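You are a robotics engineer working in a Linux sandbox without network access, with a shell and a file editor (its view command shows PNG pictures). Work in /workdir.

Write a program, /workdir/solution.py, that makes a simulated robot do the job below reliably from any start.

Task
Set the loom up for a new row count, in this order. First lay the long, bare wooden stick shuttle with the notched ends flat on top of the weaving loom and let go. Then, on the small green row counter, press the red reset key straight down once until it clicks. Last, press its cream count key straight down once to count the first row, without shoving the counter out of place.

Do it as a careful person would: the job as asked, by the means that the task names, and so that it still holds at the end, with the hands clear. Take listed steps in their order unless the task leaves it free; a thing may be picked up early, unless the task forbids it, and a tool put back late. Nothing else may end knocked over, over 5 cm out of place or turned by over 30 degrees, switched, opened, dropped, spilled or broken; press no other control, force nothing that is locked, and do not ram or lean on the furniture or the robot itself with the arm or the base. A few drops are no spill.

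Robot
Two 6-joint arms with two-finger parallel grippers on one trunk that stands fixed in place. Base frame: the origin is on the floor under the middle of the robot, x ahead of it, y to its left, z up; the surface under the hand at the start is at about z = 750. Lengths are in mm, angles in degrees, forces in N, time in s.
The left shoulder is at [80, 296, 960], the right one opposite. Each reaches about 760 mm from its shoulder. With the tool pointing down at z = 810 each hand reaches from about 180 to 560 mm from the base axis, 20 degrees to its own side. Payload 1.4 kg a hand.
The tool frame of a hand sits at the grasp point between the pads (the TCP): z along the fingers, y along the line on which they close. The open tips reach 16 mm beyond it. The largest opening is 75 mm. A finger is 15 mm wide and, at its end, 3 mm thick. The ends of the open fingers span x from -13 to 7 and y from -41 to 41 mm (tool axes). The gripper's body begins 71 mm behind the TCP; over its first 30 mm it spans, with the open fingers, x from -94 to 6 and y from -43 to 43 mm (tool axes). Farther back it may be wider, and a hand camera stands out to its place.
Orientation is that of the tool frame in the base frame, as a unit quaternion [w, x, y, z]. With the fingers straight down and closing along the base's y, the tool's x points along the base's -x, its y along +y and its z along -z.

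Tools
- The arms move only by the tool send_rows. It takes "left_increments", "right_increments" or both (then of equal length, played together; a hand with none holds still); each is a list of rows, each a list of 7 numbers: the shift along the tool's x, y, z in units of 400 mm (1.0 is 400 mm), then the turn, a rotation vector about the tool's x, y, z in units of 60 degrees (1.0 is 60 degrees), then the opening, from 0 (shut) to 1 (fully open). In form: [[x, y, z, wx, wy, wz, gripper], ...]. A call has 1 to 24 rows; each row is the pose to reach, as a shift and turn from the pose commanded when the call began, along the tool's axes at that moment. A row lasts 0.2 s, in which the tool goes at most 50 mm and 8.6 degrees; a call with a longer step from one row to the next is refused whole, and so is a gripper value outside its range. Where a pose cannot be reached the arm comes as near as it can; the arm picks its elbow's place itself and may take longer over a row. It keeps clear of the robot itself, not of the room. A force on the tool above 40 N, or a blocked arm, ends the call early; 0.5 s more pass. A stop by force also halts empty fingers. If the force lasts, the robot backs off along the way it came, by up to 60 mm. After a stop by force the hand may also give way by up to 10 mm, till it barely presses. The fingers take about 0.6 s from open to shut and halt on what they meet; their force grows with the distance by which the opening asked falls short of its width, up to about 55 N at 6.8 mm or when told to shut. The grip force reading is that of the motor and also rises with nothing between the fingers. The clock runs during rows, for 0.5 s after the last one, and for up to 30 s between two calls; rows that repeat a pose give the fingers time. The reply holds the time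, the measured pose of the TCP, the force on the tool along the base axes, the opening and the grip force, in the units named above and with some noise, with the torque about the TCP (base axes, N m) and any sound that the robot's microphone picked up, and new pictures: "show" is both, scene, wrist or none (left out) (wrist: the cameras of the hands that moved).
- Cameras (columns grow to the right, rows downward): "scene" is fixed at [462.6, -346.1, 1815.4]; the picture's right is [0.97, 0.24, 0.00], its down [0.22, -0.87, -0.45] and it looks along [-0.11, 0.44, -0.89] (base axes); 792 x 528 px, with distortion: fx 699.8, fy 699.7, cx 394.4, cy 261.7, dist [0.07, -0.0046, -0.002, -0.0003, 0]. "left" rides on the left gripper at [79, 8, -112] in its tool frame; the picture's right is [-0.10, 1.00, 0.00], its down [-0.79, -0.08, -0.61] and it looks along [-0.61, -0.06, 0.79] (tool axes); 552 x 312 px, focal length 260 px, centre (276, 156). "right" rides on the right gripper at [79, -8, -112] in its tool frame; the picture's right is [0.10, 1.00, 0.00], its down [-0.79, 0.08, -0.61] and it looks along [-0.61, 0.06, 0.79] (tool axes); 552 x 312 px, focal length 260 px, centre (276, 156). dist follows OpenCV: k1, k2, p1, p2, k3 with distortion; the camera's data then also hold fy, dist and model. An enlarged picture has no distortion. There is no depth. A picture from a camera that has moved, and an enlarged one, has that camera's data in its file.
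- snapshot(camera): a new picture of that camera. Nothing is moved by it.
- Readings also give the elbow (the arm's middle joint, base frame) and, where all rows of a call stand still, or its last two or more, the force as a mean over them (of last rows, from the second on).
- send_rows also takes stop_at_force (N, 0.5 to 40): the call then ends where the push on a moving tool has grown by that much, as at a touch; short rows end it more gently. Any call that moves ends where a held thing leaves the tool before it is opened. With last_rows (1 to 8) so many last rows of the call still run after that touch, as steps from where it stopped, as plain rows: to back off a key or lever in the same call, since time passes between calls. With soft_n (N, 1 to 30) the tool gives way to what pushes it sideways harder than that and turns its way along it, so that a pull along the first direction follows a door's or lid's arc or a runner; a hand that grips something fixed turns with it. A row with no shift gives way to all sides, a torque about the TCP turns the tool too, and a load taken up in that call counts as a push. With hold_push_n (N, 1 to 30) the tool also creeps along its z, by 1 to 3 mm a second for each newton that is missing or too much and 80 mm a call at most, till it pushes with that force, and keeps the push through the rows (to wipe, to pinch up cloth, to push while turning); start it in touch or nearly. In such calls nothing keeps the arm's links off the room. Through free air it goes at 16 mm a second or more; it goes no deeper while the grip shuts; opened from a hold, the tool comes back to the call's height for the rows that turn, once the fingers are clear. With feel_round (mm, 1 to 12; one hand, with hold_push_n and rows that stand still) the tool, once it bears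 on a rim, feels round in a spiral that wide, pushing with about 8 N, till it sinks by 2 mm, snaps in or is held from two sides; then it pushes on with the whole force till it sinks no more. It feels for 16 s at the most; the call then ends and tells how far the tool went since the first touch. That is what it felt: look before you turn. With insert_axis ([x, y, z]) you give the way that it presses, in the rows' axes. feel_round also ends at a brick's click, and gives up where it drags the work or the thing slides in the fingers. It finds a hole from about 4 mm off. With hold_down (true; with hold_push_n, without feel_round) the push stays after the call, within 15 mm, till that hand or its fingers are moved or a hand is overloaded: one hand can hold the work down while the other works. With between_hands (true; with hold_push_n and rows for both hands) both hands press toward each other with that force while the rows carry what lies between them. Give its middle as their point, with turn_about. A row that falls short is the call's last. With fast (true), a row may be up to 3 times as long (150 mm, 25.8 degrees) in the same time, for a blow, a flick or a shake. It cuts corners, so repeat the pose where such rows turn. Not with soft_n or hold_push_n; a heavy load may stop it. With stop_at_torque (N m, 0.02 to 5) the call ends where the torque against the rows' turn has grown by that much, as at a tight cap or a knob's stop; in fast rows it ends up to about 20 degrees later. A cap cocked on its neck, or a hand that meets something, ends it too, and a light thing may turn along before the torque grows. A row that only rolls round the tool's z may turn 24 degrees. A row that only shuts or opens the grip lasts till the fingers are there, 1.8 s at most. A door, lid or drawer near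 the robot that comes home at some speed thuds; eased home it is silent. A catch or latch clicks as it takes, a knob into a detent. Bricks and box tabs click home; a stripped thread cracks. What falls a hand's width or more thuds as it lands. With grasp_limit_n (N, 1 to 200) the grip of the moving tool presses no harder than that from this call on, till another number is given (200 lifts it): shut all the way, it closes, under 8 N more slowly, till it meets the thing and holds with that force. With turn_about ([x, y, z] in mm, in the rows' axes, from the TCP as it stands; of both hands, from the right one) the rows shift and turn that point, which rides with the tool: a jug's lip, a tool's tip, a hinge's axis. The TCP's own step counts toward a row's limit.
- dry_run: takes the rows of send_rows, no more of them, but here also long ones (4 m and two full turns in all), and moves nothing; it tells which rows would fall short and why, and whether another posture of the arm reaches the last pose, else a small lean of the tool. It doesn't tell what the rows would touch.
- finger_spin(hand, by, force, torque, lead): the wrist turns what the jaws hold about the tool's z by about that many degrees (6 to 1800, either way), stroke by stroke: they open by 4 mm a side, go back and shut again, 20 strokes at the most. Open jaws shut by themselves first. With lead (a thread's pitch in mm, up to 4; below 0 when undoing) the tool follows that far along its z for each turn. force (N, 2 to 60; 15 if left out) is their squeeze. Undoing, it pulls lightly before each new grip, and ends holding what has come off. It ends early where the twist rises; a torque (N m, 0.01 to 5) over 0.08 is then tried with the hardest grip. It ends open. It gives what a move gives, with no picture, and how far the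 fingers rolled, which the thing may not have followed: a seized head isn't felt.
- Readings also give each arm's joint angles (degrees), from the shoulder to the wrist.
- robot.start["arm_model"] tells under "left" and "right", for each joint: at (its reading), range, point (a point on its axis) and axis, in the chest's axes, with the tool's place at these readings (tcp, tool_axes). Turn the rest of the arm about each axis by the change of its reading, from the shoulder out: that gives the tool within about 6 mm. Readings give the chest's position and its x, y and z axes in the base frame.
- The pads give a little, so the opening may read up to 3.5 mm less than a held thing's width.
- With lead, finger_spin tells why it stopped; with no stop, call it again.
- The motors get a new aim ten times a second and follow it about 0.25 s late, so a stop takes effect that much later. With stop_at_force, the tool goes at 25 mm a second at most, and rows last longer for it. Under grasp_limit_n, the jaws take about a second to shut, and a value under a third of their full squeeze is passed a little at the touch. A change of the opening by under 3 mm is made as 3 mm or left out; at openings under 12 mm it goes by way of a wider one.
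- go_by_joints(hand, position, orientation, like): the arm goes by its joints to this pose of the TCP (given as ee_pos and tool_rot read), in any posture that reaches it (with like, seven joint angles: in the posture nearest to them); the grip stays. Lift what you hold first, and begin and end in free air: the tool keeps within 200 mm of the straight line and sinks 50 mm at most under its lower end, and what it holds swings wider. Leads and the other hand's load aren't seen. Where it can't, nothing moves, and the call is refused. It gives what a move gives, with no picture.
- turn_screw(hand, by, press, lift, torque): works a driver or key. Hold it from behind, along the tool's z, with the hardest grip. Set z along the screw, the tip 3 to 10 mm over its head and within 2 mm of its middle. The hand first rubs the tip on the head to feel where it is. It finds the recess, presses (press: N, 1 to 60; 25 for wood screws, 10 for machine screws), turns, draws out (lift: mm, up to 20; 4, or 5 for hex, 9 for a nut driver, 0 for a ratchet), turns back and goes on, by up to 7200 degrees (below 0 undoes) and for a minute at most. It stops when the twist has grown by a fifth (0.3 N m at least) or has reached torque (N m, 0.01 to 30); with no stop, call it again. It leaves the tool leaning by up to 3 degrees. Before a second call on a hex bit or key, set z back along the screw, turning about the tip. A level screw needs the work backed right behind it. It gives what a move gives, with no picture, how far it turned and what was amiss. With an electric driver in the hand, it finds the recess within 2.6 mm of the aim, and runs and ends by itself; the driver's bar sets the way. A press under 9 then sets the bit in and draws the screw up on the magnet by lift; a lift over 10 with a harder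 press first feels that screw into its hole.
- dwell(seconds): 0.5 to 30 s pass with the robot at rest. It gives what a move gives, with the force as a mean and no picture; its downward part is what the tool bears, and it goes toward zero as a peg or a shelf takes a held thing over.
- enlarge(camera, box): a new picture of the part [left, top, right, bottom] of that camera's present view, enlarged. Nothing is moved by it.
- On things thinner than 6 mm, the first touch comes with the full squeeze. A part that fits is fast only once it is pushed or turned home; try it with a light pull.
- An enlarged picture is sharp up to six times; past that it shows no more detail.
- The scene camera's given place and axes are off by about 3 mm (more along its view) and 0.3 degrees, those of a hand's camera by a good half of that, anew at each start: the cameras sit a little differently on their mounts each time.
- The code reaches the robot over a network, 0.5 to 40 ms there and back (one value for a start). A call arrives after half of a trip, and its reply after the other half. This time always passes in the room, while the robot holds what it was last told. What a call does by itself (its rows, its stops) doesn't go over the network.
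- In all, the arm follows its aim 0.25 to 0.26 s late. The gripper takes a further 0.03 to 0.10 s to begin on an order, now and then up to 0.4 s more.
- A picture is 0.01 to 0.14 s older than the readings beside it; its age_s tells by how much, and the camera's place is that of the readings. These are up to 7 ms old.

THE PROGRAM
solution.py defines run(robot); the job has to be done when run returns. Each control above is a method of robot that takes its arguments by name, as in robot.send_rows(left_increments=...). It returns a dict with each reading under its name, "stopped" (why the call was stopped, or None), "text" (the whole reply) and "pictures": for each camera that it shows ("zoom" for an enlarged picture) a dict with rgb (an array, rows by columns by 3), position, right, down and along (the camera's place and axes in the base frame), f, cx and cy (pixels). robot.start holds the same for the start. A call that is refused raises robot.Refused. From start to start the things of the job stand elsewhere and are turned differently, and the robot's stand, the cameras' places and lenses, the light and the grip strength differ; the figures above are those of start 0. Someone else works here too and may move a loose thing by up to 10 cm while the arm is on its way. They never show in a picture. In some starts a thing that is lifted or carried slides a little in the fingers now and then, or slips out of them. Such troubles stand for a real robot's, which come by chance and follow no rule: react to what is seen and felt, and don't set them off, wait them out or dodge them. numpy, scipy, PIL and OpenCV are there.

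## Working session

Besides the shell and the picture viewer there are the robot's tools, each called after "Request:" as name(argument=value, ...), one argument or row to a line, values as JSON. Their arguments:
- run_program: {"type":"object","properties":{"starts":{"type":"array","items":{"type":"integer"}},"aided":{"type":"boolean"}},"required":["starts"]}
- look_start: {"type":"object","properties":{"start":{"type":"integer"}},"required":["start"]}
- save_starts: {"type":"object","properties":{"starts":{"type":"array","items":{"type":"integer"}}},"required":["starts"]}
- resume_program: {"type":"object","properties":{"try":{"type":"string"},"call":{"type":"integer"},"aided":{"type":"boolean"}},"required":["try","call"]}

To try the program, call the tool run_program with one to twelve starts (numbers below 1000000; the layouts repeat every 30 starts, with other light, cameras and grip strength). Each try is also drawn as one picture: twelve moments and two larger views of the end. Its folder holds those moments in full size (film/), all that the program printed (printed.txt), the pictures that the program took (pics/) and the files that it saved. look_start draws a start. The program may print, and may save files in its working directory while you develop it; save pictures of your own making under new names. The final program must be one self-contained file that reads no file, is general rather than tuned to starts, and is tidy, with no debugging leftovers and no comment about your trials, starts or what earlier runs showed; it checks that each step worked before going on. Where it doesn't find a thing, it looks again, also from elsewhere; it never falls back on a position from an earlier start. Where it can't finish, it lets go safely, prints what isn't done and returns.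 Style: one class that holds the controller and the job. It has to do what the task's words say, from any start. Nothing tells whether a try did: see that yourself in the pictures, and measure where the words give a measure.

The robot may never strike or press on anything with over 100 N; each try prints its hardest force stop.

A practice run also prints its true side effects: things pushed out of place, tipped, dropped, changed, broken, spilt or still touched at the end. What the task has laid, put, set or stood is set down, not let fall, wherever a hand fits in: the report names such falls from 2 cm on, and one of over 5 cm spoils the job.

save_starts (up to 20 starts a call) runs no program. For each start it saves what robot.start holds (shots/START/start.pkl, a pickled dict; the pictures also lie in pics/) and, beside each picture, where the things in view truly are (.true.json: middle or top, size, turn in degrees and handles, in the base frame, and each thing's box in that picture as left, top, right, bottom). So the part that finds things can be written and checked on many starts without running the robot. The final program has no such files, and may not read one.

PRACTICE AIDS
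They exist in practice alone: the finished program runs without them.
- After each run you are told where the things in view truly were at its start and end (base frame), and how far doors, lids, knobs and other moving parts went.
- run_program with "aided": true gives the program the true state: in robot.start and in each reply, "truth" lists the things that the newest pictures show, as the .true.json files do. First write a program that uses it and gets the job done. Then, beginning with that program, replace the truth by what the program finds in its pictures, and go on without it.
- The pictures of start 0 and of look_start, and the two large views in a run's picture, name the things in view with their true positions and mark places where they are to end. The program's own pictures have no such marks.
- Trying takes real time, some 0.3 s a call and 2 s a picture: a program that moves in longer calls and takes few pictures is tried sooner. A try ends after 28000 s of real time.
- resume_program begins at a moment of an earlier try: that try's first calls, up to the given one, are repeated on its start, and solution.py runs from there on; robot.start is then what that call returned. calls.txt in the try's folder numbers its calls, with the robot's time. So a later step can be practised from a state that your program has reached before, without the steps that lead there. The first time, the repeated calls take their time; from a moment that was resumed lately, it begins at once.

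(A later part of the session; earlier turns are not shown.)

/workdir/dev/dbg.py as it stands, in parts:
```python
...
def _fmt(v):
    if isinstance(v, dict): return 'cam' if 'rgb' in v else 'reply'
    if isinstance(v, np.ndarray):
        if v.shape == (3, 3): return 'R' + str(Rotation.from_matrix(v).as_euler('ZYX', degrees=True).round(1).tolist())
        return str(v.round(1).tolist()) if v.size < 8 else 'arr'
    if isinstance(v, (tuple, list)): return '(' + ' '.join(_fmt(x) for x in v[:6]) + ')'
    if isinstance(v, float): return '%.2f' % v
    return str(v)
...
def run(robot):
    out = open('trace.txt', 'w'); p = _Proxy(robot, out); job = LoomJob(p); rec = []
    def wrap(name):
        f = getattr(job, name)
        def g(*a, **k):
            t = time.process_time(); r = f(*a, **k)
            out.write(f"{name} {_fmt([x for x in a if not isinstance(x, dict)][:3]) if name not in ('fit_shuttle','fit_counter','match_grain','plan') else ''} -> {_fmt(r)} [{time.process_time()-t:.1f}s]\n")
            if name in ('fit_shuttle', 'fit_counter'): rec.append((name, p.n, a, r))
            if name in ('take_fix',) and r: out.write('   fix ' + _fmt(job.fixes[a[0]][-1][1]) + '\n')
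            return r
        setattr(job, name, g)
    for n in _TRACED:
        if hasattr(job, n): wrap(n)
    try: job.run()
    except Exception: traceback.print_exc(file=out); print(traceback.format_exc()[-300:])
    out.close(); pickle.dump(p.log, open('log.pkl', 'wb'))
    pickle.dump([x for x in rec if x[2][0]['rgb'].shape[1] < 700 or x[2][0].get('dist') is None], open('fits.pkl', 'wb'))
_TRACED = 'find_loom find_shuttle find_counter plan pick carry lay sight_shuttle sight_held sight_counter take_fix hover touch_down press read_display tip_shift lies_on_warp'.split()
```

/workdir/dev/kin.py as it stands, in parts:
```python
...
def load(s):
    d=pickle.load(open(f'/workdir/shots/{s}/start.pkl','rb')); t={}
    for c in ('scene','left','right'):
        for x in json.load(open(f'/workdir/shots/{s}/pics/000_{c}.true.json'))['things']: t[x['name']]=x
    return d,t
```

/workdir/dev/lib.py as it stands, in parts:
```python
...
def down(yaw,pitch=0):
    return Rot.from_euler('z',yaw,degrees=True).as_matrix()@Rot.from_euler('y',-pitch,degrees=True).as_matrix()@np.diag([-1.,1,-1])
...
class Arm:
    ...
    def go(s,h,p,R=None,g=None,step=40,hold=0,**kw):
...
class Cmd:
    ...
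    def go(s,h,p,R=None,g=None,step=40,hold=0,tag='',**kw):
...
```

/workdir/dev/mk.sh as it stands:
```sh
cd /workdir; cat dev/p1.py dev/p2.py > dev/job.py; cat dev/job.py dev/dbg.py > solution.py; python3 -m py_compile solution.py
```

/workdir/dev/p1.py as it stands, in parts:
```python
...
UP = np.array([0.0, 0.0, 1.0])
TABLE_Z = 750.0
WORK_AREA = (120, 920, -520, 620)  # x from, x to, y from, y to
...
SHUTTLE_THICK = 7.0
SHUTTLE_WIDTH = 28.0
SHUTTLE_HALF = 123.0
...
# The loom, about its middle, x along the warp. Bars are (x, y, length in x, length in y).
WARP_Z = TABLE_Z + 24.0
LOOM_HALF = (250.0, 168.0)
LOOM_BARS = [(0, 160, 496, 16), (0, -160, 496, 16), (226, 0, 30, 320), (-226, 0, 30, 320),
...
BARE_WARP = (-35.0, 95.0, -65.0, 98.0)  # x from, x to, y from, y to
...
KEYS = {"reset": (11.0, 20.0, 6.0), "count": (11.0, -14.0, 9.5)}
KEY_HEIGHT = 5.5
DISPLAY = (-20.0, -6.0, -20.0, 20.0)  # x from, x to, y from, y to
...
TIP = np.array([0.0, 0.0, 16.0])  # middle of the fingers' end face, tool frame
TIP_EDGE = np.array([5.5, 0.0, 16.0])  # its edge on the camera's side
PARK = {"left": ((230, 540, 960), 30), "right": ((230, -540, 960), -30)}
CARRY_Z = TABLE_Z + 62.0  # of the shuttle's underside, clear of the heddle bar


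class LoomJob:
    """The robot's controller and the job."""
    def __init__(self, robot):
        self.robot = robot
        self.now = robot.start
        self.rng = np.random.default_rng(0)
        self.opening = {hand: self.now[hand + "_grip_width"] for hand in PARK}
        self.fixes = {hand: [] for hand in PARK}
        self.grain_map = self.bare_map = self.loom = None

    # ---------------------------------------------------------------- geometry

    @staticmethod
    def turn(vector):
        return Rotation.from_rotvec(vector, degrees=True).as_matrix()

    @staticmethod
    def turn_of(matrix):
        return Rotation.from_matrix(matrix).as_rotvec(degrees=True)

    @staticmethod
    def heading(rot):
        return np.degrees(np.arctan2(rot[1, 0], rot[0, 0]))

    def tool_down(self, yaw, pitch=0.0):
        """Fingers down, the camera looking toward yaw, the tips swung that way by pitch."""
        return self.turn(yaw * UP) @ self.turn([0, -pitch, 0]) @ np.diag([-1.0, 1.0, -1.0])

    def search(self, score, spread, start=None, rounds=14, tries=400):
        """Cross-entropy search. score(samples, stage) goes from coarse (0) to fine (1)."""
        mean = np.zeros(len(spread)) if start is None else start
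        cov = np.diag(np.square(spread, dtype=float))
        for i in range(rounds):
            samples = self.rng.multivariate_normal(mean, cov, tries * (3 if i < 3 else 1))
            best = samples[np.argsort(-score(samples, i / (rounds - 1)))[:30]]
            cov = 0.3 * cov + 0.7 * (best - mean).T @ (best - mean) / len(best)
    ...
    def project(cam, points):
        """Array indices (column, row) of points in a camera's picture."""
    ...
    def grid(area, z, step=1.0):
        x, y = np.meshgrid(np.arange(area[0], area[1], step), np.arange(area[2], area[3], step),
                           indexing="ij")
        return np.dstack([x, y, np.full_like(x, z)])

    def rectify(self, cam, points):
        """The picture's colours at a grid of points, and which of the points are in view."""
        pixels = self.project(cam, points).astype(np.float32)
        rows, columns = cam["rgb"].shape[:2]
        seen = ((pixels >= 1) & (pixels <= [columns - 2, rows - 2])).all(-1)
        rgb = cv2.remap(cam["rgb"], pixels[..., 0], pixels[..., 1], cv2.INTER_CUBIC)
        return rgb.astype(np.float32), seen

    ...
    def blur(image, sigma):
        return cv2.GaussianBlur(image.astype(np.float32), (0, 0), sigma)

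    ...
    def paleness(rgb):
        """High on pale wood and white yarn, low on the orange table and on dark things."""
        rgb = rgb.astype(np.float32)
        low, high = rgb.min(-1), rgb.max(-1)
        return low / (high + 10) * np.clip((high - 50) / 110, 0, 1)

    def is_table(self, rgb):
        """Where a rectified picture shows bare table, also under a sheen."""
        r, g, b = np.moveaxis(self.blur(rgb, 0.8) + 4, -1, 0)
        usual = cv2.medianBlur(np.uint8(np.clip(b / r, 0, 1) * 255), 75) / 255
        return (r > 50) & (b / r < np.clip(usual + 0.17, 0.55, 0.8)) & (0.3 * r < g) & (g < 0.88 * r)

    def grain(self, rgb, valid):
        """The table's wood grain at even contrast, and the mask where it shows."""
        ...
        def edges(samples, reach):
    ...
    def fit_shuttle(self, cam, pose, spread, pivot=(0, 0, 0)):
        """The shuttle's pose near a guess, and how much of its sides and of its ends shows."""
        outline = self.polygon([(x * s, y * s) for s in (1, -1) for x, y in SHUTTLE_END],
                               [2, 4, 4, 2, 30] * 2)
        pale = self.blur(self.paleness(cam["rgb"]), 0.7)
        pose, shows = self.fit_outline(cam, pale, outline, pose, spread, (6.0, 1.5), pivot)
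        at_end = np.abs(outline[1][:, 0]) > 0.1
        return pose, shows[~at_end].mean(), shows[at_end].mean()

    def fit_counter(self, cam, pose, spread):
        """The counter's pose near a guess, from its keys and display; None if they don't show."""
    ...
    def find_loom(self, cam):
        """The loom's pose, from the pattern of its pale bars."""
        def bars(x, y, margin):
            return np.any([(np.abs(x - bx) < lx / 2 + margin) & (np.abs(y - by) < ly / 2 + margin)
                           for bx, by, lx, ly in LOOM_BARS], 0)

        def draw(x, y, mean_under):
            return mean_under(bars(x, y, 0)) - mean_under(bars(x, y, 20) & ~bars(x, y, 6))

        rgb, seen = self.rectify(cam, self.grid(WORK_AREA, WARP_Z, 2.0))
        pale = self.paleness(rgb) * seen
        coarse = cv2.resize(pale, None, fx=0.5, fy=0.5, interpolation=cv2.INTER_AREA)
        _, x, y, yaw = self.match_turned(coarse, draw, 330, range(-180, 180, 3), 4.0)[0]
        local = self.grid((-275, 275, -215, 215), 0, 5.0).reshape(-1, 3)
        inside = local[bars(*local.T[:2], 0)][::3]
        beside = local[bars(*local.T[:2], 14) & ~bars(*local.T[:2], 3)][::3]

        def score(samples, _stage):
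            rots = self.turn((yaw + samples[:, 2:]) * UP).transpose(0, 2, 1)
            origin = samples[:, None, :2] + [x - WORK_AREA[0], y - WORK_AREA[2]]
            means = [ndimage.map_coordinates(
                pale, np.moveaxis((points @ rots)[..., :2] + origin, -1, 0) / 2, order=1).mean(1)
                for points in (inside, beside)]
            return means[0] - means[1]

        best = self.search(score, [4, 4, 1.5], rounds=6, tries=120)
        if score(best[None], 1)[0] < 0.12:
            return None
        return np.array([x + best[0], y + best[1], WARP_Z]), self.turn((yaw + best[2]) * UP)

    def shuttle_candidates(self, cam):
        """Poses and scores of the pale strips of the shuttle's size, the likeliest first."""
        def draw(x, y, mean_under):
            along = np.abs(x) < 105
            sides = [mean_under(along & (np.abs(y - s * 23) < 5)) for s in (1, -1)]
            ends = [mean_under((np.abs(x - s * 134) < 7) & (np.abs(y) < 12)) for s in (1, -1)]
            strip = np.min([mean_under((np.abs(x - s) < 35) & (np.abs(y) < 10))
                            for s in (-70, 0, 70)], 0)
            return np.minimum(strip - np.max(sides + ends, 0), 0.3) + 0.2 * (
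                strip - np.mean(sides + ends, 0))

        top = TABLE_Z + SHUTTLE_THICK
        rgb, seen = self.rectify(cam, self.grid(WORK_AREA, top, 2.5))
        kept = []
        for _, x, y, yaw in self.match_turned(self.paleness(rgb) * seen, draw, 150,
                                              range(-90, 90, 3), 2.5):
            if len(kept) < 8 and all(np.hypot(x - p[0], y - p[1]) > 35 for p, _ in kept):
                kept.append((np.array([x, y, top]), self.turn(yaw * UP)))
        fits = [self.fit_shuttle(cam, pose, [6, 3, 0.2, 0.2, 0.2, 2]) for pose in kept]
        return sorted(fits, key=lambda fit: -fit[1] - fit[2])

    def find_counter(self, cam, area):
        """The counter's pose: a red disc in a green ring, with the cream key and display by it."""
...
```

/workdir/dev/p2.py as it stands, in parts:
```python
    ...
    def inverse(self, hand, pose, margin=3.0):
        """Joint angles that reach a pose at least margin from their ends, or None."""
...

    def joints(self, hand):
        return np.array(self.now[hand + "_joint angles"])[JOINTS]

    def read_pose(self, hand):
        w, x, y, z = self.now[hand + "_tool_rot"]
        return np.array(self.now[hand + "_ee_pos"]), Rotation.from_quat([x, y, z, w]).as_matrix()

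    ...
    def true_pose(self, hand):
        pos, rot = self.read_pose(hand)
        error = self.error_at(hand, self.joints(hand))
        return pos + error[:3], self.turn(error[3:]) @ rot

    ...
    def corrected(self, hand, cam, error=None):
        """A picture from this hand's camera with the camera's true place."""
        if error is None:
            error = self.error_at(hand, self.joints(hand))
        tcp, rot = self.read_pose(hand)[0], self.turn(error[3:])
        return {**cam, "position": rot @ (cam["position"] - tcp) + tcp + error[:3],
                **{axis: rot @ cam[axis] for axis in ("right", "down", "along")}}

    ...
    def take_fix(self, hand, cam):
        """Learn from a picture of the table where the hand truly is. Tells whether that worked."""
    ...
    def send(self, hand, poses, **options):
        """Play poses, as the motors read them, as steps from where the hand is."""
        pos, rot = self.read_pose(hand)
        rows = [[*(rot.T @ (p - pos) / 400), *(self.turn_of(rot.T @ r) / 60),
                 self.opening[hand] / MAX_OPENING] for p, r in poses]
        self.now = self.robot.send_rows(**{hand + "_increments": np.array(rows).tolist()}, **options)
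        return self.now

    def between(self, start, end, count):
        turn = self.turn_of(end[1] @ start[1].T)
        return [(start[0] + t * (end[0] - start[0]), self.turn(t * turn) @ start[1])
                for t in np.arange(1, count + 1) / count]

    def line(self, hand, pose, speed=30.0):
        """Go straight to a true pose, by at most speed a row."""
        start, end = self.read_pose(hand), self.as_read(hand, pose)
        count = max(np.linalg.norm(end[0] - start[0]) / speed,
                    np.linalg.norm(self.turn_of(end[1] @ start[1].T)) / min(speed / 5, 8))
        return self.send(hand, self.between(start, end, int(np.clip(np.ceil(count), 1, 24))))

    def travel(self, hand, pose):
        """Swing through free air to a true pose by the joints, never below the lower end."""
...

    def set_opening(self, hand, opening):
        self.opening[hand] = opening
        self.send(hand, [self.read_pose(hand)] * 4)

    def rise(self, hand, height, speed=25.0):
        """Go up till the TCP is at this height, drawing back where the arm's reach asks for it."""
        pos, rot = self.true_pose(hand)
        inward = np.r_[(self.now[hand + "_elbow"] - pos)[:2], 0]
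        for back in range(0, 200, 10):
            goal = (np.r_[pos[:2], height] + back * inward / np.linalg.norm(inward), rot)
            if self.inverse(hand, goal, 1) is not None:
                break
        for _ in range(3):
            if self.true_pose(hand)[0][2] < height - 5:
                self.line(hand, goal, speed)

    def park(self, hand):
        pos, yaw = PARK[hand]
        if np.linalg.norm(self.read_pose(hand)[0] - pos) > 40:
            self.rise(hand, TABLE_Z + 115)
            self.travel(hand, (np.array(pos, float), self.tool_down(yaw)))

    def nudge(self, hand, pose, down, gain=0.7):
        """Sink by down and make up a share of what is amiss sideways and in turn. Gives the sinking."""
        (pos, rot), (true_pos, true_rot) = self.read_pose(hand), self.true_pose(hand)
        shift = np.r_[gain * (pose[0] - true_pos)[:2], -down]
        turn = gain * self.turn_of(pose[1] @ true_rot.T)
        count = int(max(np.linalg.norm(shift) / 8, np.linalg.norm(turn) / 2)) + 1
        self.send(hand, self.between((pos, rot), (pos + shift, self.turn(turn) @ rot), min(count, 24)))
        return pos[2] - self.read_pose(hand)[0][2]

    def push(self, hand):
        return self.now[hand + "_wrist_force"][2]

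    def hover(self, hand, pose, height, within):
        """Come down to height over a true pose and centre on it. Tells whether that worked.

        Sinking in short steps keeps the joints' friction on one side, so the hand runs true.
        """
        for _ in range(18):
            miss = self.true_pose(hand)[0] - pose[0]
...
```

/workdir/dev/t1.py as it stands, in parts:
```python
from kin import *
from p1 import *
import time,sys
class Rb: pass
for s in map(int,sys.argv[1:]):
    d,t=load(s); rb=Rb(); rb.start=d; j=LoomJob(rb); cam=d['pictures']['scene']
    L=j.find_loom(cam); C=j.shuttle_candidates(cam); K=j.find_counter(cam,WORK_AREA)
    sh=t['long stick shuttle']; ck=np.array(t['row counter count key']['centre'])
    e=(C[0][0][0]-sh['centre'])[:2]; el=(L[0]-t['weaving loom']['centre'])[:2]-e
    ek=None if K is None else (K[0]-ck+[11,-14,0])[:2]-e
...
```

View /workdir/runs/009_start7/pics/061_zoom.png

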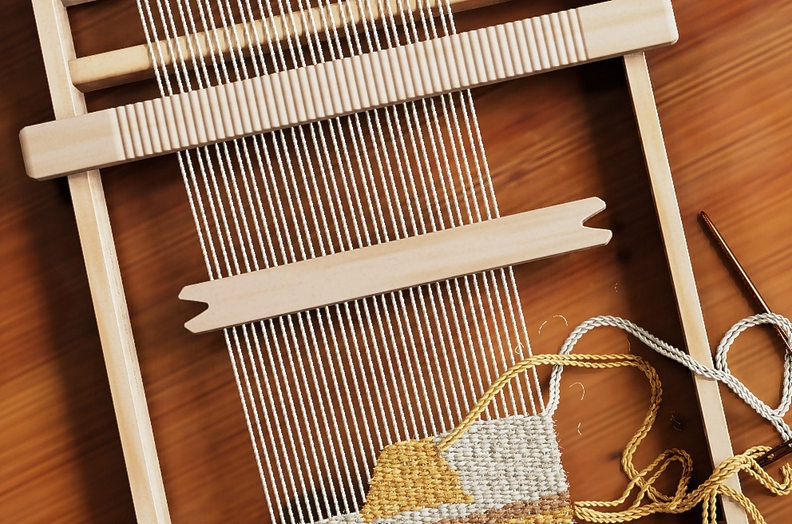

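```bash
cd /workdir/dev && cp p1.py p1_old.py && cp p2.py p2_old.py && python3 - <<'E'
import re
s=open('p1.py').read()
s=s.replace('''WARP_Z = TABLE_Z + 24.0
''','''FRAME_Z = TABLE_Z + 24.0
WARP_Z = TABLE_Z + 21.5
''')
s=s.replace('''self.grid(WORK_AREA, WARP_Z, 2.0))''','''self.grid(WORK_AREA, FRAME_Z, 2.0))''')
s=s.replace('''        return np.array([x + best[0], y + best[1], WARP_Z]), self.turn((yaw + best[2]) * UP)''','''        return self.level([x + best[0], y + best[1], WARP_Z], yaw + best[2])''')
s=s.replace('''PARK = {"left": ((230, 540, 960), 30), "right": ((230, -540, 960), -30)}
''','''PARK = {"left": ((230, 540, 960), 30), "right": ((230, -540, 960), -30)}
LOOKOUTS = [("left", (380, 60, 980), -15), ("right", (330, -120, 980), 15), ("left", (400, 300, 990), 0)]
''')
s=s.replace('''        self.grain_map = self.bare_map = self.loom = None
''','''        self.latest = {}
        self.grain_map = self.bare_map = self.loom = None
        self.held = self.held_bias = None
        self.to_do = ["laying the shuttle on the loom", "resetting the counter", "counting the first row"]
''')
s=s.replace('''    def tool_down(self''','''    @staticmethod
    def chain(first, second):
        return first[0] + first[1] @ second[0], first[1] @ second[1]

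    @staticmethod
    def undo(pose):
        return -pose[1].T @ pose[0], pose[1].T

    @staticmethod
    def raised(pose, height):
        return pose[0] + height * UP, pose[1]

    def level(self, position, yaw):
        return np.array(position, float), self.turn(yaw * UP)

    def tool_down(self''')
s=s.replace('''        pale = self.blur(self.paleness(cam["rgb"]), 0.7)
''','''        thread = int(np.clip(1.6 * cam["f"] / np.linalg.norm(pose[0] - cam["position"]), 0, 3))
        pale = self.blur(ndimage.grey_opening(self.paleness(cam["rgb"]), 2 * thread + 1), 0.7)
''')
s=s.replace("kept.append((np.array([x, y, top]), self.turn(yaw * UP)))","kept.append(self.level([x, y, top], yaw))")
s+='''
    def read_display(self, cam, counter):
        """The counter's three digits, each as 0, 1 or ?, or None where they can't be made out."""
        x0, x1, y0, y1 = DISPLAY
        step = 0.125
        points = self.grid((x0 - 1, x1 + 1, y0 + 3, y1 - 3), 0, step) @ counter[1].T + counter[0]
        rgb, seen = self.rectify(cam, points)
        light = self.blur(rgb[..., 1], 1)
        labels, _ = ndimage.label(light < 0.62 * ndimage.maximum_filter(light, (1, 61)))
        digits = []
        for label, (rows, columns) in enumerate(ndimage.find_objects(labels), 1):
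            mark = labels[rows, columns] == label
            height, width = np.array(mark.shape) * step
            if 7 < height < 13.5 and width < 10:
                middle = mark[int(0.4 * len(mark)):int(0.6 * len(mark))]
                hollow = ndimage.binary_fill_holes(mark).sum() > 1.2 * mark.sum()
                ring = hollow and not middle[:, mark.shape[1] // 2].any()
                stem = not hollow and middle.any(0).sum() * step < 3.2 and mark.all(0).any()
                digits.append((columns.start, "0" if ring else "1" if stem else "?"))
        return "".join(d for _, d in sorted(digits)) if seen.all() and len(digits) == 3 else None
'''
open('p1.py','w').write(s)

s=open('p2.py').read()
head=s[:s.index("    def set_opening")]
head=head.replace('''    def joints(self, hand):''','''    def bend(self, hand, pose):
        """How far the elbow is bent at a pose, 0 if out of reach. A stretched arm moves in jerks."""
        joints = self.inverse(hand, pose)
        return 0.0 if joints is None else joints[2]

    def joints(self, hand):''')
head=head.replace('''        """A picture from this hand's camera with the camera's true place."""
        if error is None:''','''        """A picture from this hand's camera with the camera's true place."""
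        if hand == "scene":
            return cam
        if error is None:''')
tail='''    def set_opening(self, hand, opening):
        self.opening[hand] = opening
        self.send(hand, [self.read_pose(hand)] * 4)

    def rise(self, hand, height, speed=25.0):
        """Go up till the TCP is at this height, drawing back where the arm's reach asks for it."""
        pos, rot = self.true_pose(hand)
        inward = np.r_[(self.now[hand + "_elbow"] - pos)[:2], 0]
        goals = [(np.r_[pos[:2], height] + back * inward / np.linalg.norm(inward), rot)
                 for back in range(0, 150, 10)]
        goal = next((goal for goal in goals if self.bend(hand, goal) > 25), goals[0])
        for _ in range(3):
            if self.true_pose(hand)[0][2] < height - 5:
                self.line(hand, self.raised(goal, 5), speed)

    def park(self, hand):
        pos, yaw = PARK[hand]
        if np.linalg.norm(self.read_pose(hand)[0] - pos) > 40:
            self.rise(hand, TABLE_Z + 115)
            self.travel(hand, (np.array(pos, float), self.tool_down(yaw)))

    def nudge(self, hand, pose, down, gain=0.7):
        """Sink by down and make up a share of what is amiss sideways and in turn. Gives the sinking."""
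        (pos, rot), (true_pos, true_rot) = self.read_pose(hand), self.true_pose(hand)
        shift = np.r_[gain * (pose[0] - true_pos)[:2], -down]
        turn = gain * self.turn_of(pose[1] @ true_rot.T)
        count = int(max(np.linalg.norm(shift) / 8, np.linalg.norm(turn) / 2)) + 1
        self.send(hand, self.between((pos, rot), (pos + shift, self.turn(turn) @ rot), min(count, 24)))
        return pos[2] - self.read_pose(hand)[0][2]

    def gap(self, hand, pose):
        return self.true_pose(hand)[0][2] - pose[0][2]

    def hover(self, hand, pose, height, within):
        """Come down to height over a true pose and centre on it. Tells whether that worked.

        Sinking in short steps keeps the joints' friction on one side, so the hand runs true.
        """
        for _ in range(18):
            miss = self.true_pose(hand)[0] - pose[0]
            gap = miss[2] - height
            if gap < 2 and np.hypot(*miss[:2]) < within:
                return True
            self.nudge(hand, pose, np.clip(0.6 * gap, 0 if gap < 2 else 2.5, 25))
            if self.now["stopped"] or self.now[hand + "_wrist_force"][2] > 11:
                return False
        return np.hypot(*miss[:2]) < 2 * within

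    def touch_down(self, hand, pose, beyond):
        """Sink till the hand is held up or is beyond mm under pose. Gives its height over pose."""
        behind = 0.0
        for _ in range(24):
            gap = self.gap(hand, pose)
            if gap < -beyond or behind > (4 if gap < 3 else 10):
                break
            step = np.clip(0.5 * gap, 2.5, 6)
            behind = max(0.0, behind + 0.85 * step - self.nudge(hand, pose, step, 0.5 * (gap > 3)))
            if self.now["stopped"]:
                break
        return self.gap(hand, pose)

    # ---------------------------------------------------------------- looking

    def picture(self, camera):
        self.latest[camera] = self.robot.snapshot(camera=camera)["pictures"][camera]
        return self.latest[camera]

    def close_up(self, camera, middle, radius):
        """An enlarged picture round a point, from a camera that hasn't moved since its last one."""
        cam = self.corrected(camera, self.latest[camera])
        rows, columns = cam["rgb"].shape[:2]
        size = 2 * radius * cam["f"] / np.linalg.norm(middle - cam["position"])
        half = np.array([columns, rows]) / 2 * np.clip(size / rows, 1 / 6, 0.9)
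        centre = np.clip(self.project(cam, middle), half, [columns, rows] - half)
        box = [int(value) for value in (*(centre - half), *(centre + half))]
        return self.corrected(camera, self.robot.enlarge(camera=camera, box=box)["pictures"]["zoom"])

    def survey(self):
        """Take the scene camera's picture with both arms out of the way."""
        for hand in PARK:
            self.park(hand)
        self.picture("scene")

    def views(self):
        """Cameras and their pictures: the survey, parts of it enlarged, then views from the hands."""
        yield "scene", self.latest["scene"]
        for middle in ((350, 0), (550, -30), (500, 250), (450, -250)):
            yield "scene", self.close_up("scene", np.r_[middle, TABLE_Z], 260)
        self.map_table([])
        for hand, pos, yaw in LOOKOUTS:
            self.travel(hand, (np.array(pos, float), self.tool_down(yaw, 25)))
            self.take_fix(hand, self.picture(hand))
            yield hand, self.corrected(hand, self.latest[hand])
            self.survey()
            yield "scene", self.latest["scene"]

    def look_for(self, name, find):
        """What find(camera, picture) makes of the first view in which it finds the thing."""
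        for camera, cam in self.views():
            found = find(camera, cam)
            if found is not None:
                if camera != "scene":
                    self.survey()
                return found
        raise RuntimeError(f"the {name} wasn't found")

    def map_table(self, middles):
        """Map the table's grain and its bare parts, in finer detail round the given points."""
        points = self.grid(WORK_AREA, TABLE_Z)
        rgb, seen = self.rectify(self.latest["scene"], points)
        for middle in middles:
            finer, covered = self.rectify(self.close_up("scene", middle, 200), points)
            both = covered & seen
            finer *= np.median(rgb[both], 0) / np.maximum(np.median(finer[both], 0), 1)
            rgb[covered] = finer[covered]
        self.grain_map = self.grain(rgb, seen)
        self.bare_map = self.is_table(rgb) & seen

    def on_loom(self, point, margin=0.0):
        local = self.loom[1].T @ (point - self.loom[0])
        return bool((np.abs(local[:2]) < np.add(LOOM_HALF, margin)).all())

    def lies_free(self, shuttle):
        """Whether no part of the shuttle is over the loom."""
        return not any(self.on_loom(shuttle[0] + x * shuttle[1][:, 0], -8)
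                       for x in np.linspace(-SHUTTLE_HALF, SHUTTLE_HALF, 5))

    def find_shuttle(self, camera, cam):
        """The shuttle's pose from a picture and a close-up of each likely strip, or None."""
        for pose, sides, ends in self.shuttle_candidates(cam)[:3]:
            if sides + ends < 1.0:
                break
            spread = [4, 2, 0.2, 0.2, 0.2, 1.5]
            if not self.lies_free(pose):
                ray = pose[0] - cam["position"]
                lift = (WARP_Z - TABLE_Z) * (1 if self.on_loom(pose[0]) else 0.5)
                pose, spread = (pose[0] + ray * lift / ray[2], pose[1]), [5, 4, 1, 0.3, 1, 2]
            pose, sides, ends = self.fit_shuttle(self.close_up(camera, pose[0], 150), pose, spread)
            if sides > 0.6 and ends > 0.6:
                return pose
        return None

    # ---------------------------------------------------------------- planning the carry

    def grip_pose(self, shuttle, grip):
        """The TCP's pose for a grip (offset toward the shuttle's near end, pitch)."""
        offset, pitch = grip
        rot = self.tool_down(0, pitch)
        return self.chain(shuttle, ([-offset, 0, -SHUTTLE_THICK] - rot @ TIP_EDGE, rot))

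    def aloft(self, shuttle):
        """The shuttle level at carrying height over a pose."""
        return self.level([*shuttle[0][:2], CARRY_Z + SHUTTLE_THICK], self.heading(shuttle[1]))

    def cluttered(self, shuttle, place, area):
        """The share of an area, in the axes of place, that is neither bare table nor shuttle."""
        points = self.grid(area, 0, 2.0).reshape(-1, 3) @ place[1].T + place[0]
        local = (points - shuttle[0]) @ shuttle[1]
        own = (np.abs(local[:, 0]) < SHUTTLE_HALF + 7) & (np.abs(local[:, 1]) < SHUTTLE_WIDTH / 2 + 5)
        cells = (points[:, :2] - [WORK_AREA[0], WORK_AREA[2]]).T
        return np.mean(~own & (ndimage.map_coordinates(np.uint8(self.bare_map), cells, order=0) == 0))

    def places_on_loom(self):
        """Shuttle poses on the bare warp, those straight across it first."""
        y = (BARE_WARP[2] + BARE_WARP[3]) / 2 - 3
        return [self.chain(self.loom, self.level([x, y, SHUTTLE_THICK], sign * angle))
                for angle, x in ((90, 20), (90, -5), (72, 20), (72, 5), (56, 25)) for sign in (1, -1)]

    def places_on_table(self, shuttle):
        """Free shuttle poses on the table, those nearest to the left arm first."""
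        shoulder = np.array(self.robot.start["arm_model"]["left"]["point"][0])
        spots = self.grid((380, 580, -160, 120), TABLE_Z + SHUTTLE_THICK, 20).reshape(-1, 3)
        places = [self.level(spot, yaw) for yaw in (-15, 0, -30, 15) for spot in spots]
        places = [place for place in places if self.lies_free(place)
                  and self.cluttered(shuttle, place, (-140, 140, -34, 34)) < 0.004]
        return sorted(places, key=lambda place: np.linalg.norm((place[0] - shoulder)[:2]))[:30]

    def plan(self, shuttle, hand, places, bend):
        """The best (shuttle pose, grip, place) with which a hand can take it to one of places."""
        options = []
        for flip, offset, pitch in itertools.product((0, 180), (0, 20, 35, 50, 65, 80, 92),
                                                     (0, 10, 15, 20, 25, 30)):
            pose = (shuttle[0], shuttle[1] @ self.turn(flip * UP))
            cost = offset / 25 + (pitch / 20) ** 2
            if self.lies_free(shuttle):
                cost += 100 * self.cluttered(shuttle, pose, (-offset - 12, -offset + 20, -32, 32))
            options.append((cost, pose, (offset, pitch)))
        for _, pose, grip in sorted(options, key=lambda option: option[0]):
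            def reaches(poses):
                return all(self.bend(hand, self.grip_pose(p, grip)) > bend for p in poses)

            if reaches([self.aloft(pose), pose]):
                for place in places:
                    if reaches([place] + self.between(self.aloft(pose), self.aloft(place), 5)):
                        return pose, grip, place
        return None

    # ---------------------------------------------------------------- the shuttle

    def holds(self, hand):
        return abs(self.now[hand + "_grip_width"] - SHUTTLE_WIDTH + 1.5) < 4.5

    def sight_shuttle(self, hand, shuttle, slack):
        """The shuttle's pose from the hand's camera, or None where it isn't as expected."""
        cam = self.picture(hand)
        fixed = self.take_fix(hand, cam)
        sure = [0.7, 0.3, 0.3] if self.lies_free(shuttle) and fixed else [5, 3, 3]
        spread = [slack, slack, *sure, 1.5 if fixed else 3]
        pose, sides, ends = self.fit_shuttle(self.corrected(hand, cam), shuttle, spread)
        if sides > 0.55 and ends > 0.3:
            if self.lies_free(pose):
                pose = self.level([*pose[0][:2], TABLE_Z + SHUTTLE_THICK], self.heading(pose[1]))
            return pose
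        scene = self.close_up("scene", shuttle[0], 150)
        pose, sides, ends = self.fit_shuttle(scene, shuttle, [2, 2, 0.2, 0.2, 0.2, 1])
        return pose if self.fixes[hand] and sides > 0.3 and ends > 0.4 else None

    def pick(self, hand, shuttle, grip):
        """Grip the shuttle by its edges. Tells whether that worked."""
        self.opening[hand] = SHUTTLE_WIDTH + 18
        pos, rot = self.grip_pose(shuttle, grip)
        view = pos - (SHUTTLE_HALF - 30 - grip[0]) * shuttle[1][:, 0]
        views = [(view + [0, 0, up] - back * shuttle[1][:, 0], rot)
                 for up, back in ((100, 0), (100, 30), (80, 30), (65, 30))] + [(pos + 60 * UP, rot)]
        self.travel(hand, next((v for v in views if self.bend(hand, v) > 25), views[-1]))
        shuttle = self.sight_shuttle(hand, shuttle, 6)
        if shuttle is None:
            return False
        pose = self.grip_pose(shuttle, grip)
        self.line(hand, self.raised(pose, 55))
        shuttle = self.hover(hand, pose, 26, 3) and self.sight_shuttle(hand, shuttle, 3)
        if not shuttle:
            return False
        pose = self.grip_pose(shuttle, grip)
        if not self.hover(hand, pose, 13, 2) or self.touch_down(hand, pose, 5) > 4.5:
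            return False
        self.set_opening(hand, 0)
        self.held = self.undo(self.grip_pose(self.level([0, 0, 0], 0), grip))
        seen = self.holds(hand) and self.fit_held(hand, self.held, [7, 1.5, 2, 1.5, 2, 1])
        self.held_bias = self.chain(self.undo(seen or self.held), self.held)
        return self.holds(hand)

    def fit_held(self, hand, guess, spread):
        """The shuttle's pose in the tool frame as the hand's camera shows it, or None."""
        tool = self.read_pose(hand)
        pose, sides, _ = self.fit_shuttle(self.picture(hand), self.chain(tool, guess), spread,
                                          guess[1].T @ (TIP - guess[0]))
        return self.chain(self.undo(tool), pose) if sides > 0.5 else None

    def sight_held(self, hand):
        """Follow how the shuttle has slid or swung in the fingers since they took it."""
        seen = self.fit_held(hand, self.chain(self.held, self.undo(self.held_bias)), [6, 0.7, 1.5, 2, 4, 1])
        if seen:
            self.held = self.chain(seen, self.held_bias)

    def carry(self, hand, place):
        """Lift the shuttle and carry it level to over place. Tells whether it is still held."""
        start = self.aloft(self.chain(self.true_pose(hand), self.held))
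        self.rise(hand, self.chain(start, self.undo(self.held))[0][2], 15)
        for pose in self.between(start, self.aloft(place), 3):
            if not self.holds(hand):
                return False
            self.sight_held(hand)
            self.line(hand, self.chain(pose, self.undo(self.held)), 22)
        return self.holds(hand)

    def lay(self, hand, place):
        """Set the held shuttle down flat at place and let go. Tells whether it was set down."""
        for height, within in ((18, 4), (9, 5)):
            self.sight_held(hand)
            pose = self.chain(place, self.undo(self.held))
            self.hover(hand, pose, height, within)
            if not self.holds(hand):
                return False
        self.touch_down(hand, pose, 3)
        held_to_the_end = self.holds(hand)
        self.let_go(hand)
        return held_to_the_end

    def let_go(self, hand):
        self.set_opening(hand, SHUTTLE_WIDTH + 22)
        self.rise(hand, self.true_pose(hand)[0][2] + 40, 12)

    def lies_on_warp(self, shuttle):
        (x, y, _), rot = self.chain(self.undo(self.loom), shuttle)
        x0, x1, y0, y1 = BARE_WARP
        return x0 < x < x1 and y0 + 30 < y < y1 - 30 and x + SHUTTLE_HALF * abs(rot[0, 0]) < x1 + 15

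    def lay_shuttle(self):
        """Bring the shuttle onto the loom's bare warp, starting over till it is seen lying there."""
        laid = False
        for _ in range(10):
            self.survey()
            self.loom = self.look_for("loom", lambda _, cam: self.find_loom(cam))
            shuttle = self.look_for("shuttle", self.find_shuttle)
            if laid and self.lies_on_warp(shuttle):
                return
            self.map_table([self.loom[0], shuttle[0]])
            for hand, bend in (("left", 40), ("right", 40), ("left", 25), ("right", 25)):
                places = self.places_on_loom() if hand == "left" else self.places_on_table(shuttle)
                plan = self.plan(shuttle, hand, places, bend)
                if plan is not None:
                    break
            else:
                raise RuntimeError("the shuttle is out of reach")
            shuttle, grip, place = plan
            laid = self.pick(hand, shuttle, grip) and self.carry(hand, place) and self.lay(hand, place)
            if self.opening[hand] == 0:
                self.let_go(hand)
        raise RuntimeError("the shuttle isn't seen lying on the loom")

    # ---------------------------------------------------------------- the counter

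    def key_pose(self, counter, name):
        """The TCP's pose with the shut fingers' end on a key."""
        rot = self.tool_down(35)
        return counter[0] + counter[1] @ [*KEYS[name][:2], KEY_HEIGHT] - rot @ TIP, rot

    def sight_counter(self, hand, counter):
        """The counter's pose and its display from a close-up by the hand's camera; each may be None."""
        self.latest[hand] = self.picture(hand)
        zoom = self.close_up(hand, counter[0], 42)
        counter = self.fit_counter(zoom, counter, [2.5, 2.5, 2.5, 0.3, 0.3, 1.5])
        return counter, counter and self.read_display(zoom, counter)

    def approach_counter(self, hand):
        """Bring the shut fingers over the counter. Gives its pose and display as the hand sees them."""
        for _ in range(4):
            self.survey()
            counter = self.look_for("row counter", lambda _, cam: self.find_counter(cam, WORK_AREA))
            self.map_table([counter[0]])
            self.opening[hand] = 0
            self.travel(hand, self.raised(self.key_pose(counter, "reset"), 95))
            self.take_fix(hand, self.picture(hand))
            x, y, _ = counter[0]
            counter = self.find_counter(self.corrected(hand, self.latest[hand]),
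                                        (x - 130, x + 130, y - 130, y + 130))
            counter, display = self.sight_counter(hand, counter) if counter else (None, None)
            if counter:
                return counter, display
        raise RuntimeError("the hand's camera doesn't find the row counter")

    def press(self, hand, counter, name):
        """Press a key straight down till it clicks and lift off. Tells whether it clicked."""
        self.line(hand, self.raised(self.key_pose(counter, name), 50))
        counter = self.hover(hand, self.key_pose(counter, name), 22, 2) and self.sight_counter(hand, counter)[0]
        if not counter:
            return False
        pose = self.key_pose(counter, name)
        clicked, behind = False, 0.0
        if self.hover(hand, pose, 9, 1.5):
            while not clicked and behind < 18 and self.gap(hand, pose) > -6:
                sunk = self.nudge(hand, pose, 2, 0.5 * (self.gap(hand, pose) > 6))
                behind = max(0.0, behind + 2 - sunk)
                clicked = "click" in str(self.now.get("heard"))
        self.rise(hand, pose[0][2] + 35, 40)
        return clicked

    def work_counter(self, hand):
        counter, display = self.approach_counter(hand)
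        for name, wanted in (("reset", "000"), ("count", "001")):
            for _ in range(4):
                before, clicked = display, self.press(hand, counter, name)
                counter, display = self.sight_counter(hand, counter)
                if not counter:
                    counter, display = self.approach_counter(hand)
                if (clicked and display in (wanted, None)) or display == wanted != before:
                    self.to_do.pop(0)
                    break
                if clicked and display != before:
                    raise RuntimeError(f"the counter doesn't show {wanted}")
            else:
                raise RuntimeError(f"the {name} key didn't take")

    # ---------------------------------------------------------------- the job

    def withdraw(self, hand):
        """Set down what the hand holds and take it out of the way."""
        try:
            if self.opening[hand] == 0 and self.holds(hand):
                pos, rot = self.true_pose(hand)
                self.touch_down(hand, (np.r_[pos[:2], TABLE_Z + TIP[2]], rot), 3)
                self.let_go(hand)
            self.park(hand)
        except (RuntimeError, self.robot.Refused) as trouble:
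            print(f"The {hand} hand isn't parked: {trouble}")

    def run(self):
        try:
            self.lay_shuttle()
            self.to_do.pop(0)
            self.work_counter("right")
        except (RuntimeError, self.robot.Refused) as trouble:
            print(f"Stopped: {trouble}. Not done: {', '.join(self.to_do)}.")
        for hand in PARK:
            self.withdraw(hand)
        if not self.to_do:
            print("The shuttle lies on the loom and the counter is at row 1.")


def run(robot):
    LoomJob(robot).run()
'''
open('p2.py','w').write(head+tail)
s=open('dbg.py').read()
s=s.replace("""            out.write(f"{name} {_fmt""","""            if name not in ('fit_shuttle', 'fit_counter'): out.write(f"{name} {_fmt""")
s=s.replace("""            if name in ('take_fix',) and r:""","""            if name == 'sight_held': out.write('   held ' + _fmt(job.held) + '\\n')
            if name in ('take_fix',) and r:""")
s=s.replace("_TRACED = '","_TRACED = 'fit_shuttle fit_counter approach_counter ")
s=s.replace("read_display tip_shift ","")
s=s.replace("""    pickle.dump([x for x in rec if x[2][0]['rgb'].shape[1] < 700 or x[2][0].get('dist') is None], open('fits.pkl', 'wb'))""","""    pickle.dump([x for x in rec if x[2][0].get('dist') is None], open('fits.pkl', 'wb'))""")
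open('dbg.py','w').write(s)
E
sh mk.sh; cat > t4.py <<'E'
from v import *
from job import *
class Rb: pass
L=pickle.load(open('/workdir/runs/009_start7/log.pkl','rb'))
rb=Rb(); rb.start=L[0]; j=LoomJob(rb)
for n in (56,63,73,80,89):
    cam=L[n]['pictures']['zoom']
    c=j.find_counter(cam,(200,400,-200,60)); 
    c=j.fit_counter(cam,c,[2.5,2.5,2.5,1,1,1.5]) if c else None
    print(n,c and c[0],c and j.read_display(cam,c))
for n in (28,32,36):
    cam=L[n]['pictures']['left']; k=n
    while 'left_ee_pos' not in L[k]: k-=1
    j.now=L[k]; j.picture=lambda h:cam
    held=j.undo(j.grip_pose(j.level([0,0,0],0),(0,20)))
    for i in range(2):
        r=j.fit_held('left',held,[7,1.5,2,1.5,2,1]); print(n,r[0].round(1),Rot.from_matrix(held[1].T@r[1]).as_rotvec(degrees=True).round(1))
E
python3 t4.py; sed -i 's/from p1 import/from job import/' t1.py
```

```text
56 [302.74931162 -81.47326823 766.66171879] 00?
63 [299.58049551 -80.65644684 766.73541502] 00?
73 [300.46204253 -81.11297496 767.00308855] 000
80 [296.04256973 -82.20166255 765.50008108] 000
89 [295.64382016 -83.25985742 765.95842941] 001
28 [-8.4 -0.  13.7] [0.3 2.  0. ]
28 [-8.4 -0.  13.7] [ 0.2  2.  -0. ]
32 [-3.4  1.3 11.6] [-0.5  1.2  0.1]
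32 [-7.3  0.9 14.1] [-0.8  1.7  0.1]
36 [-0.2  1.3 11.6] [-0.3  1.6 -0.1]
36 [ 8.6  1.7 10. ] [-0.1  4.7 -0. ]
```

```bash
cd /workdir/dev && python3 - <<'E'
s=open('p1.py').read()
old=s[s.index("                middle = mark[int(0.4"):s.index("                digits.append((columns.start")]
new='''                hole = ndimage.binary_fill_holes(mark) & ~mark
                ring = hole[:, mark.shape[1] // 2].mean() > 0.55 and hole[len(hole) // 2].any()
                stem = not hole.any() and mark.mean(0).max() > 0.9 and np.median(mark.sum(1)) * step < 3.2
'''
s=s.replace(old,new)
open('p1.py','w').write(s)
E
sh mk.sh; python3 t4.py | head -5
```

```text
56 [302.74931162 -81.47326823 766.66171879] 0??
63 [299.58049551 -80.65644684 766.73541502] 0??
73 [300.46204253 -81.11297496 767.00308855] 000
80 [296.04256973 -82.20166255 765.50008108] 000
89 [295.64382016 -83.25985742 765.95842941] 001
```

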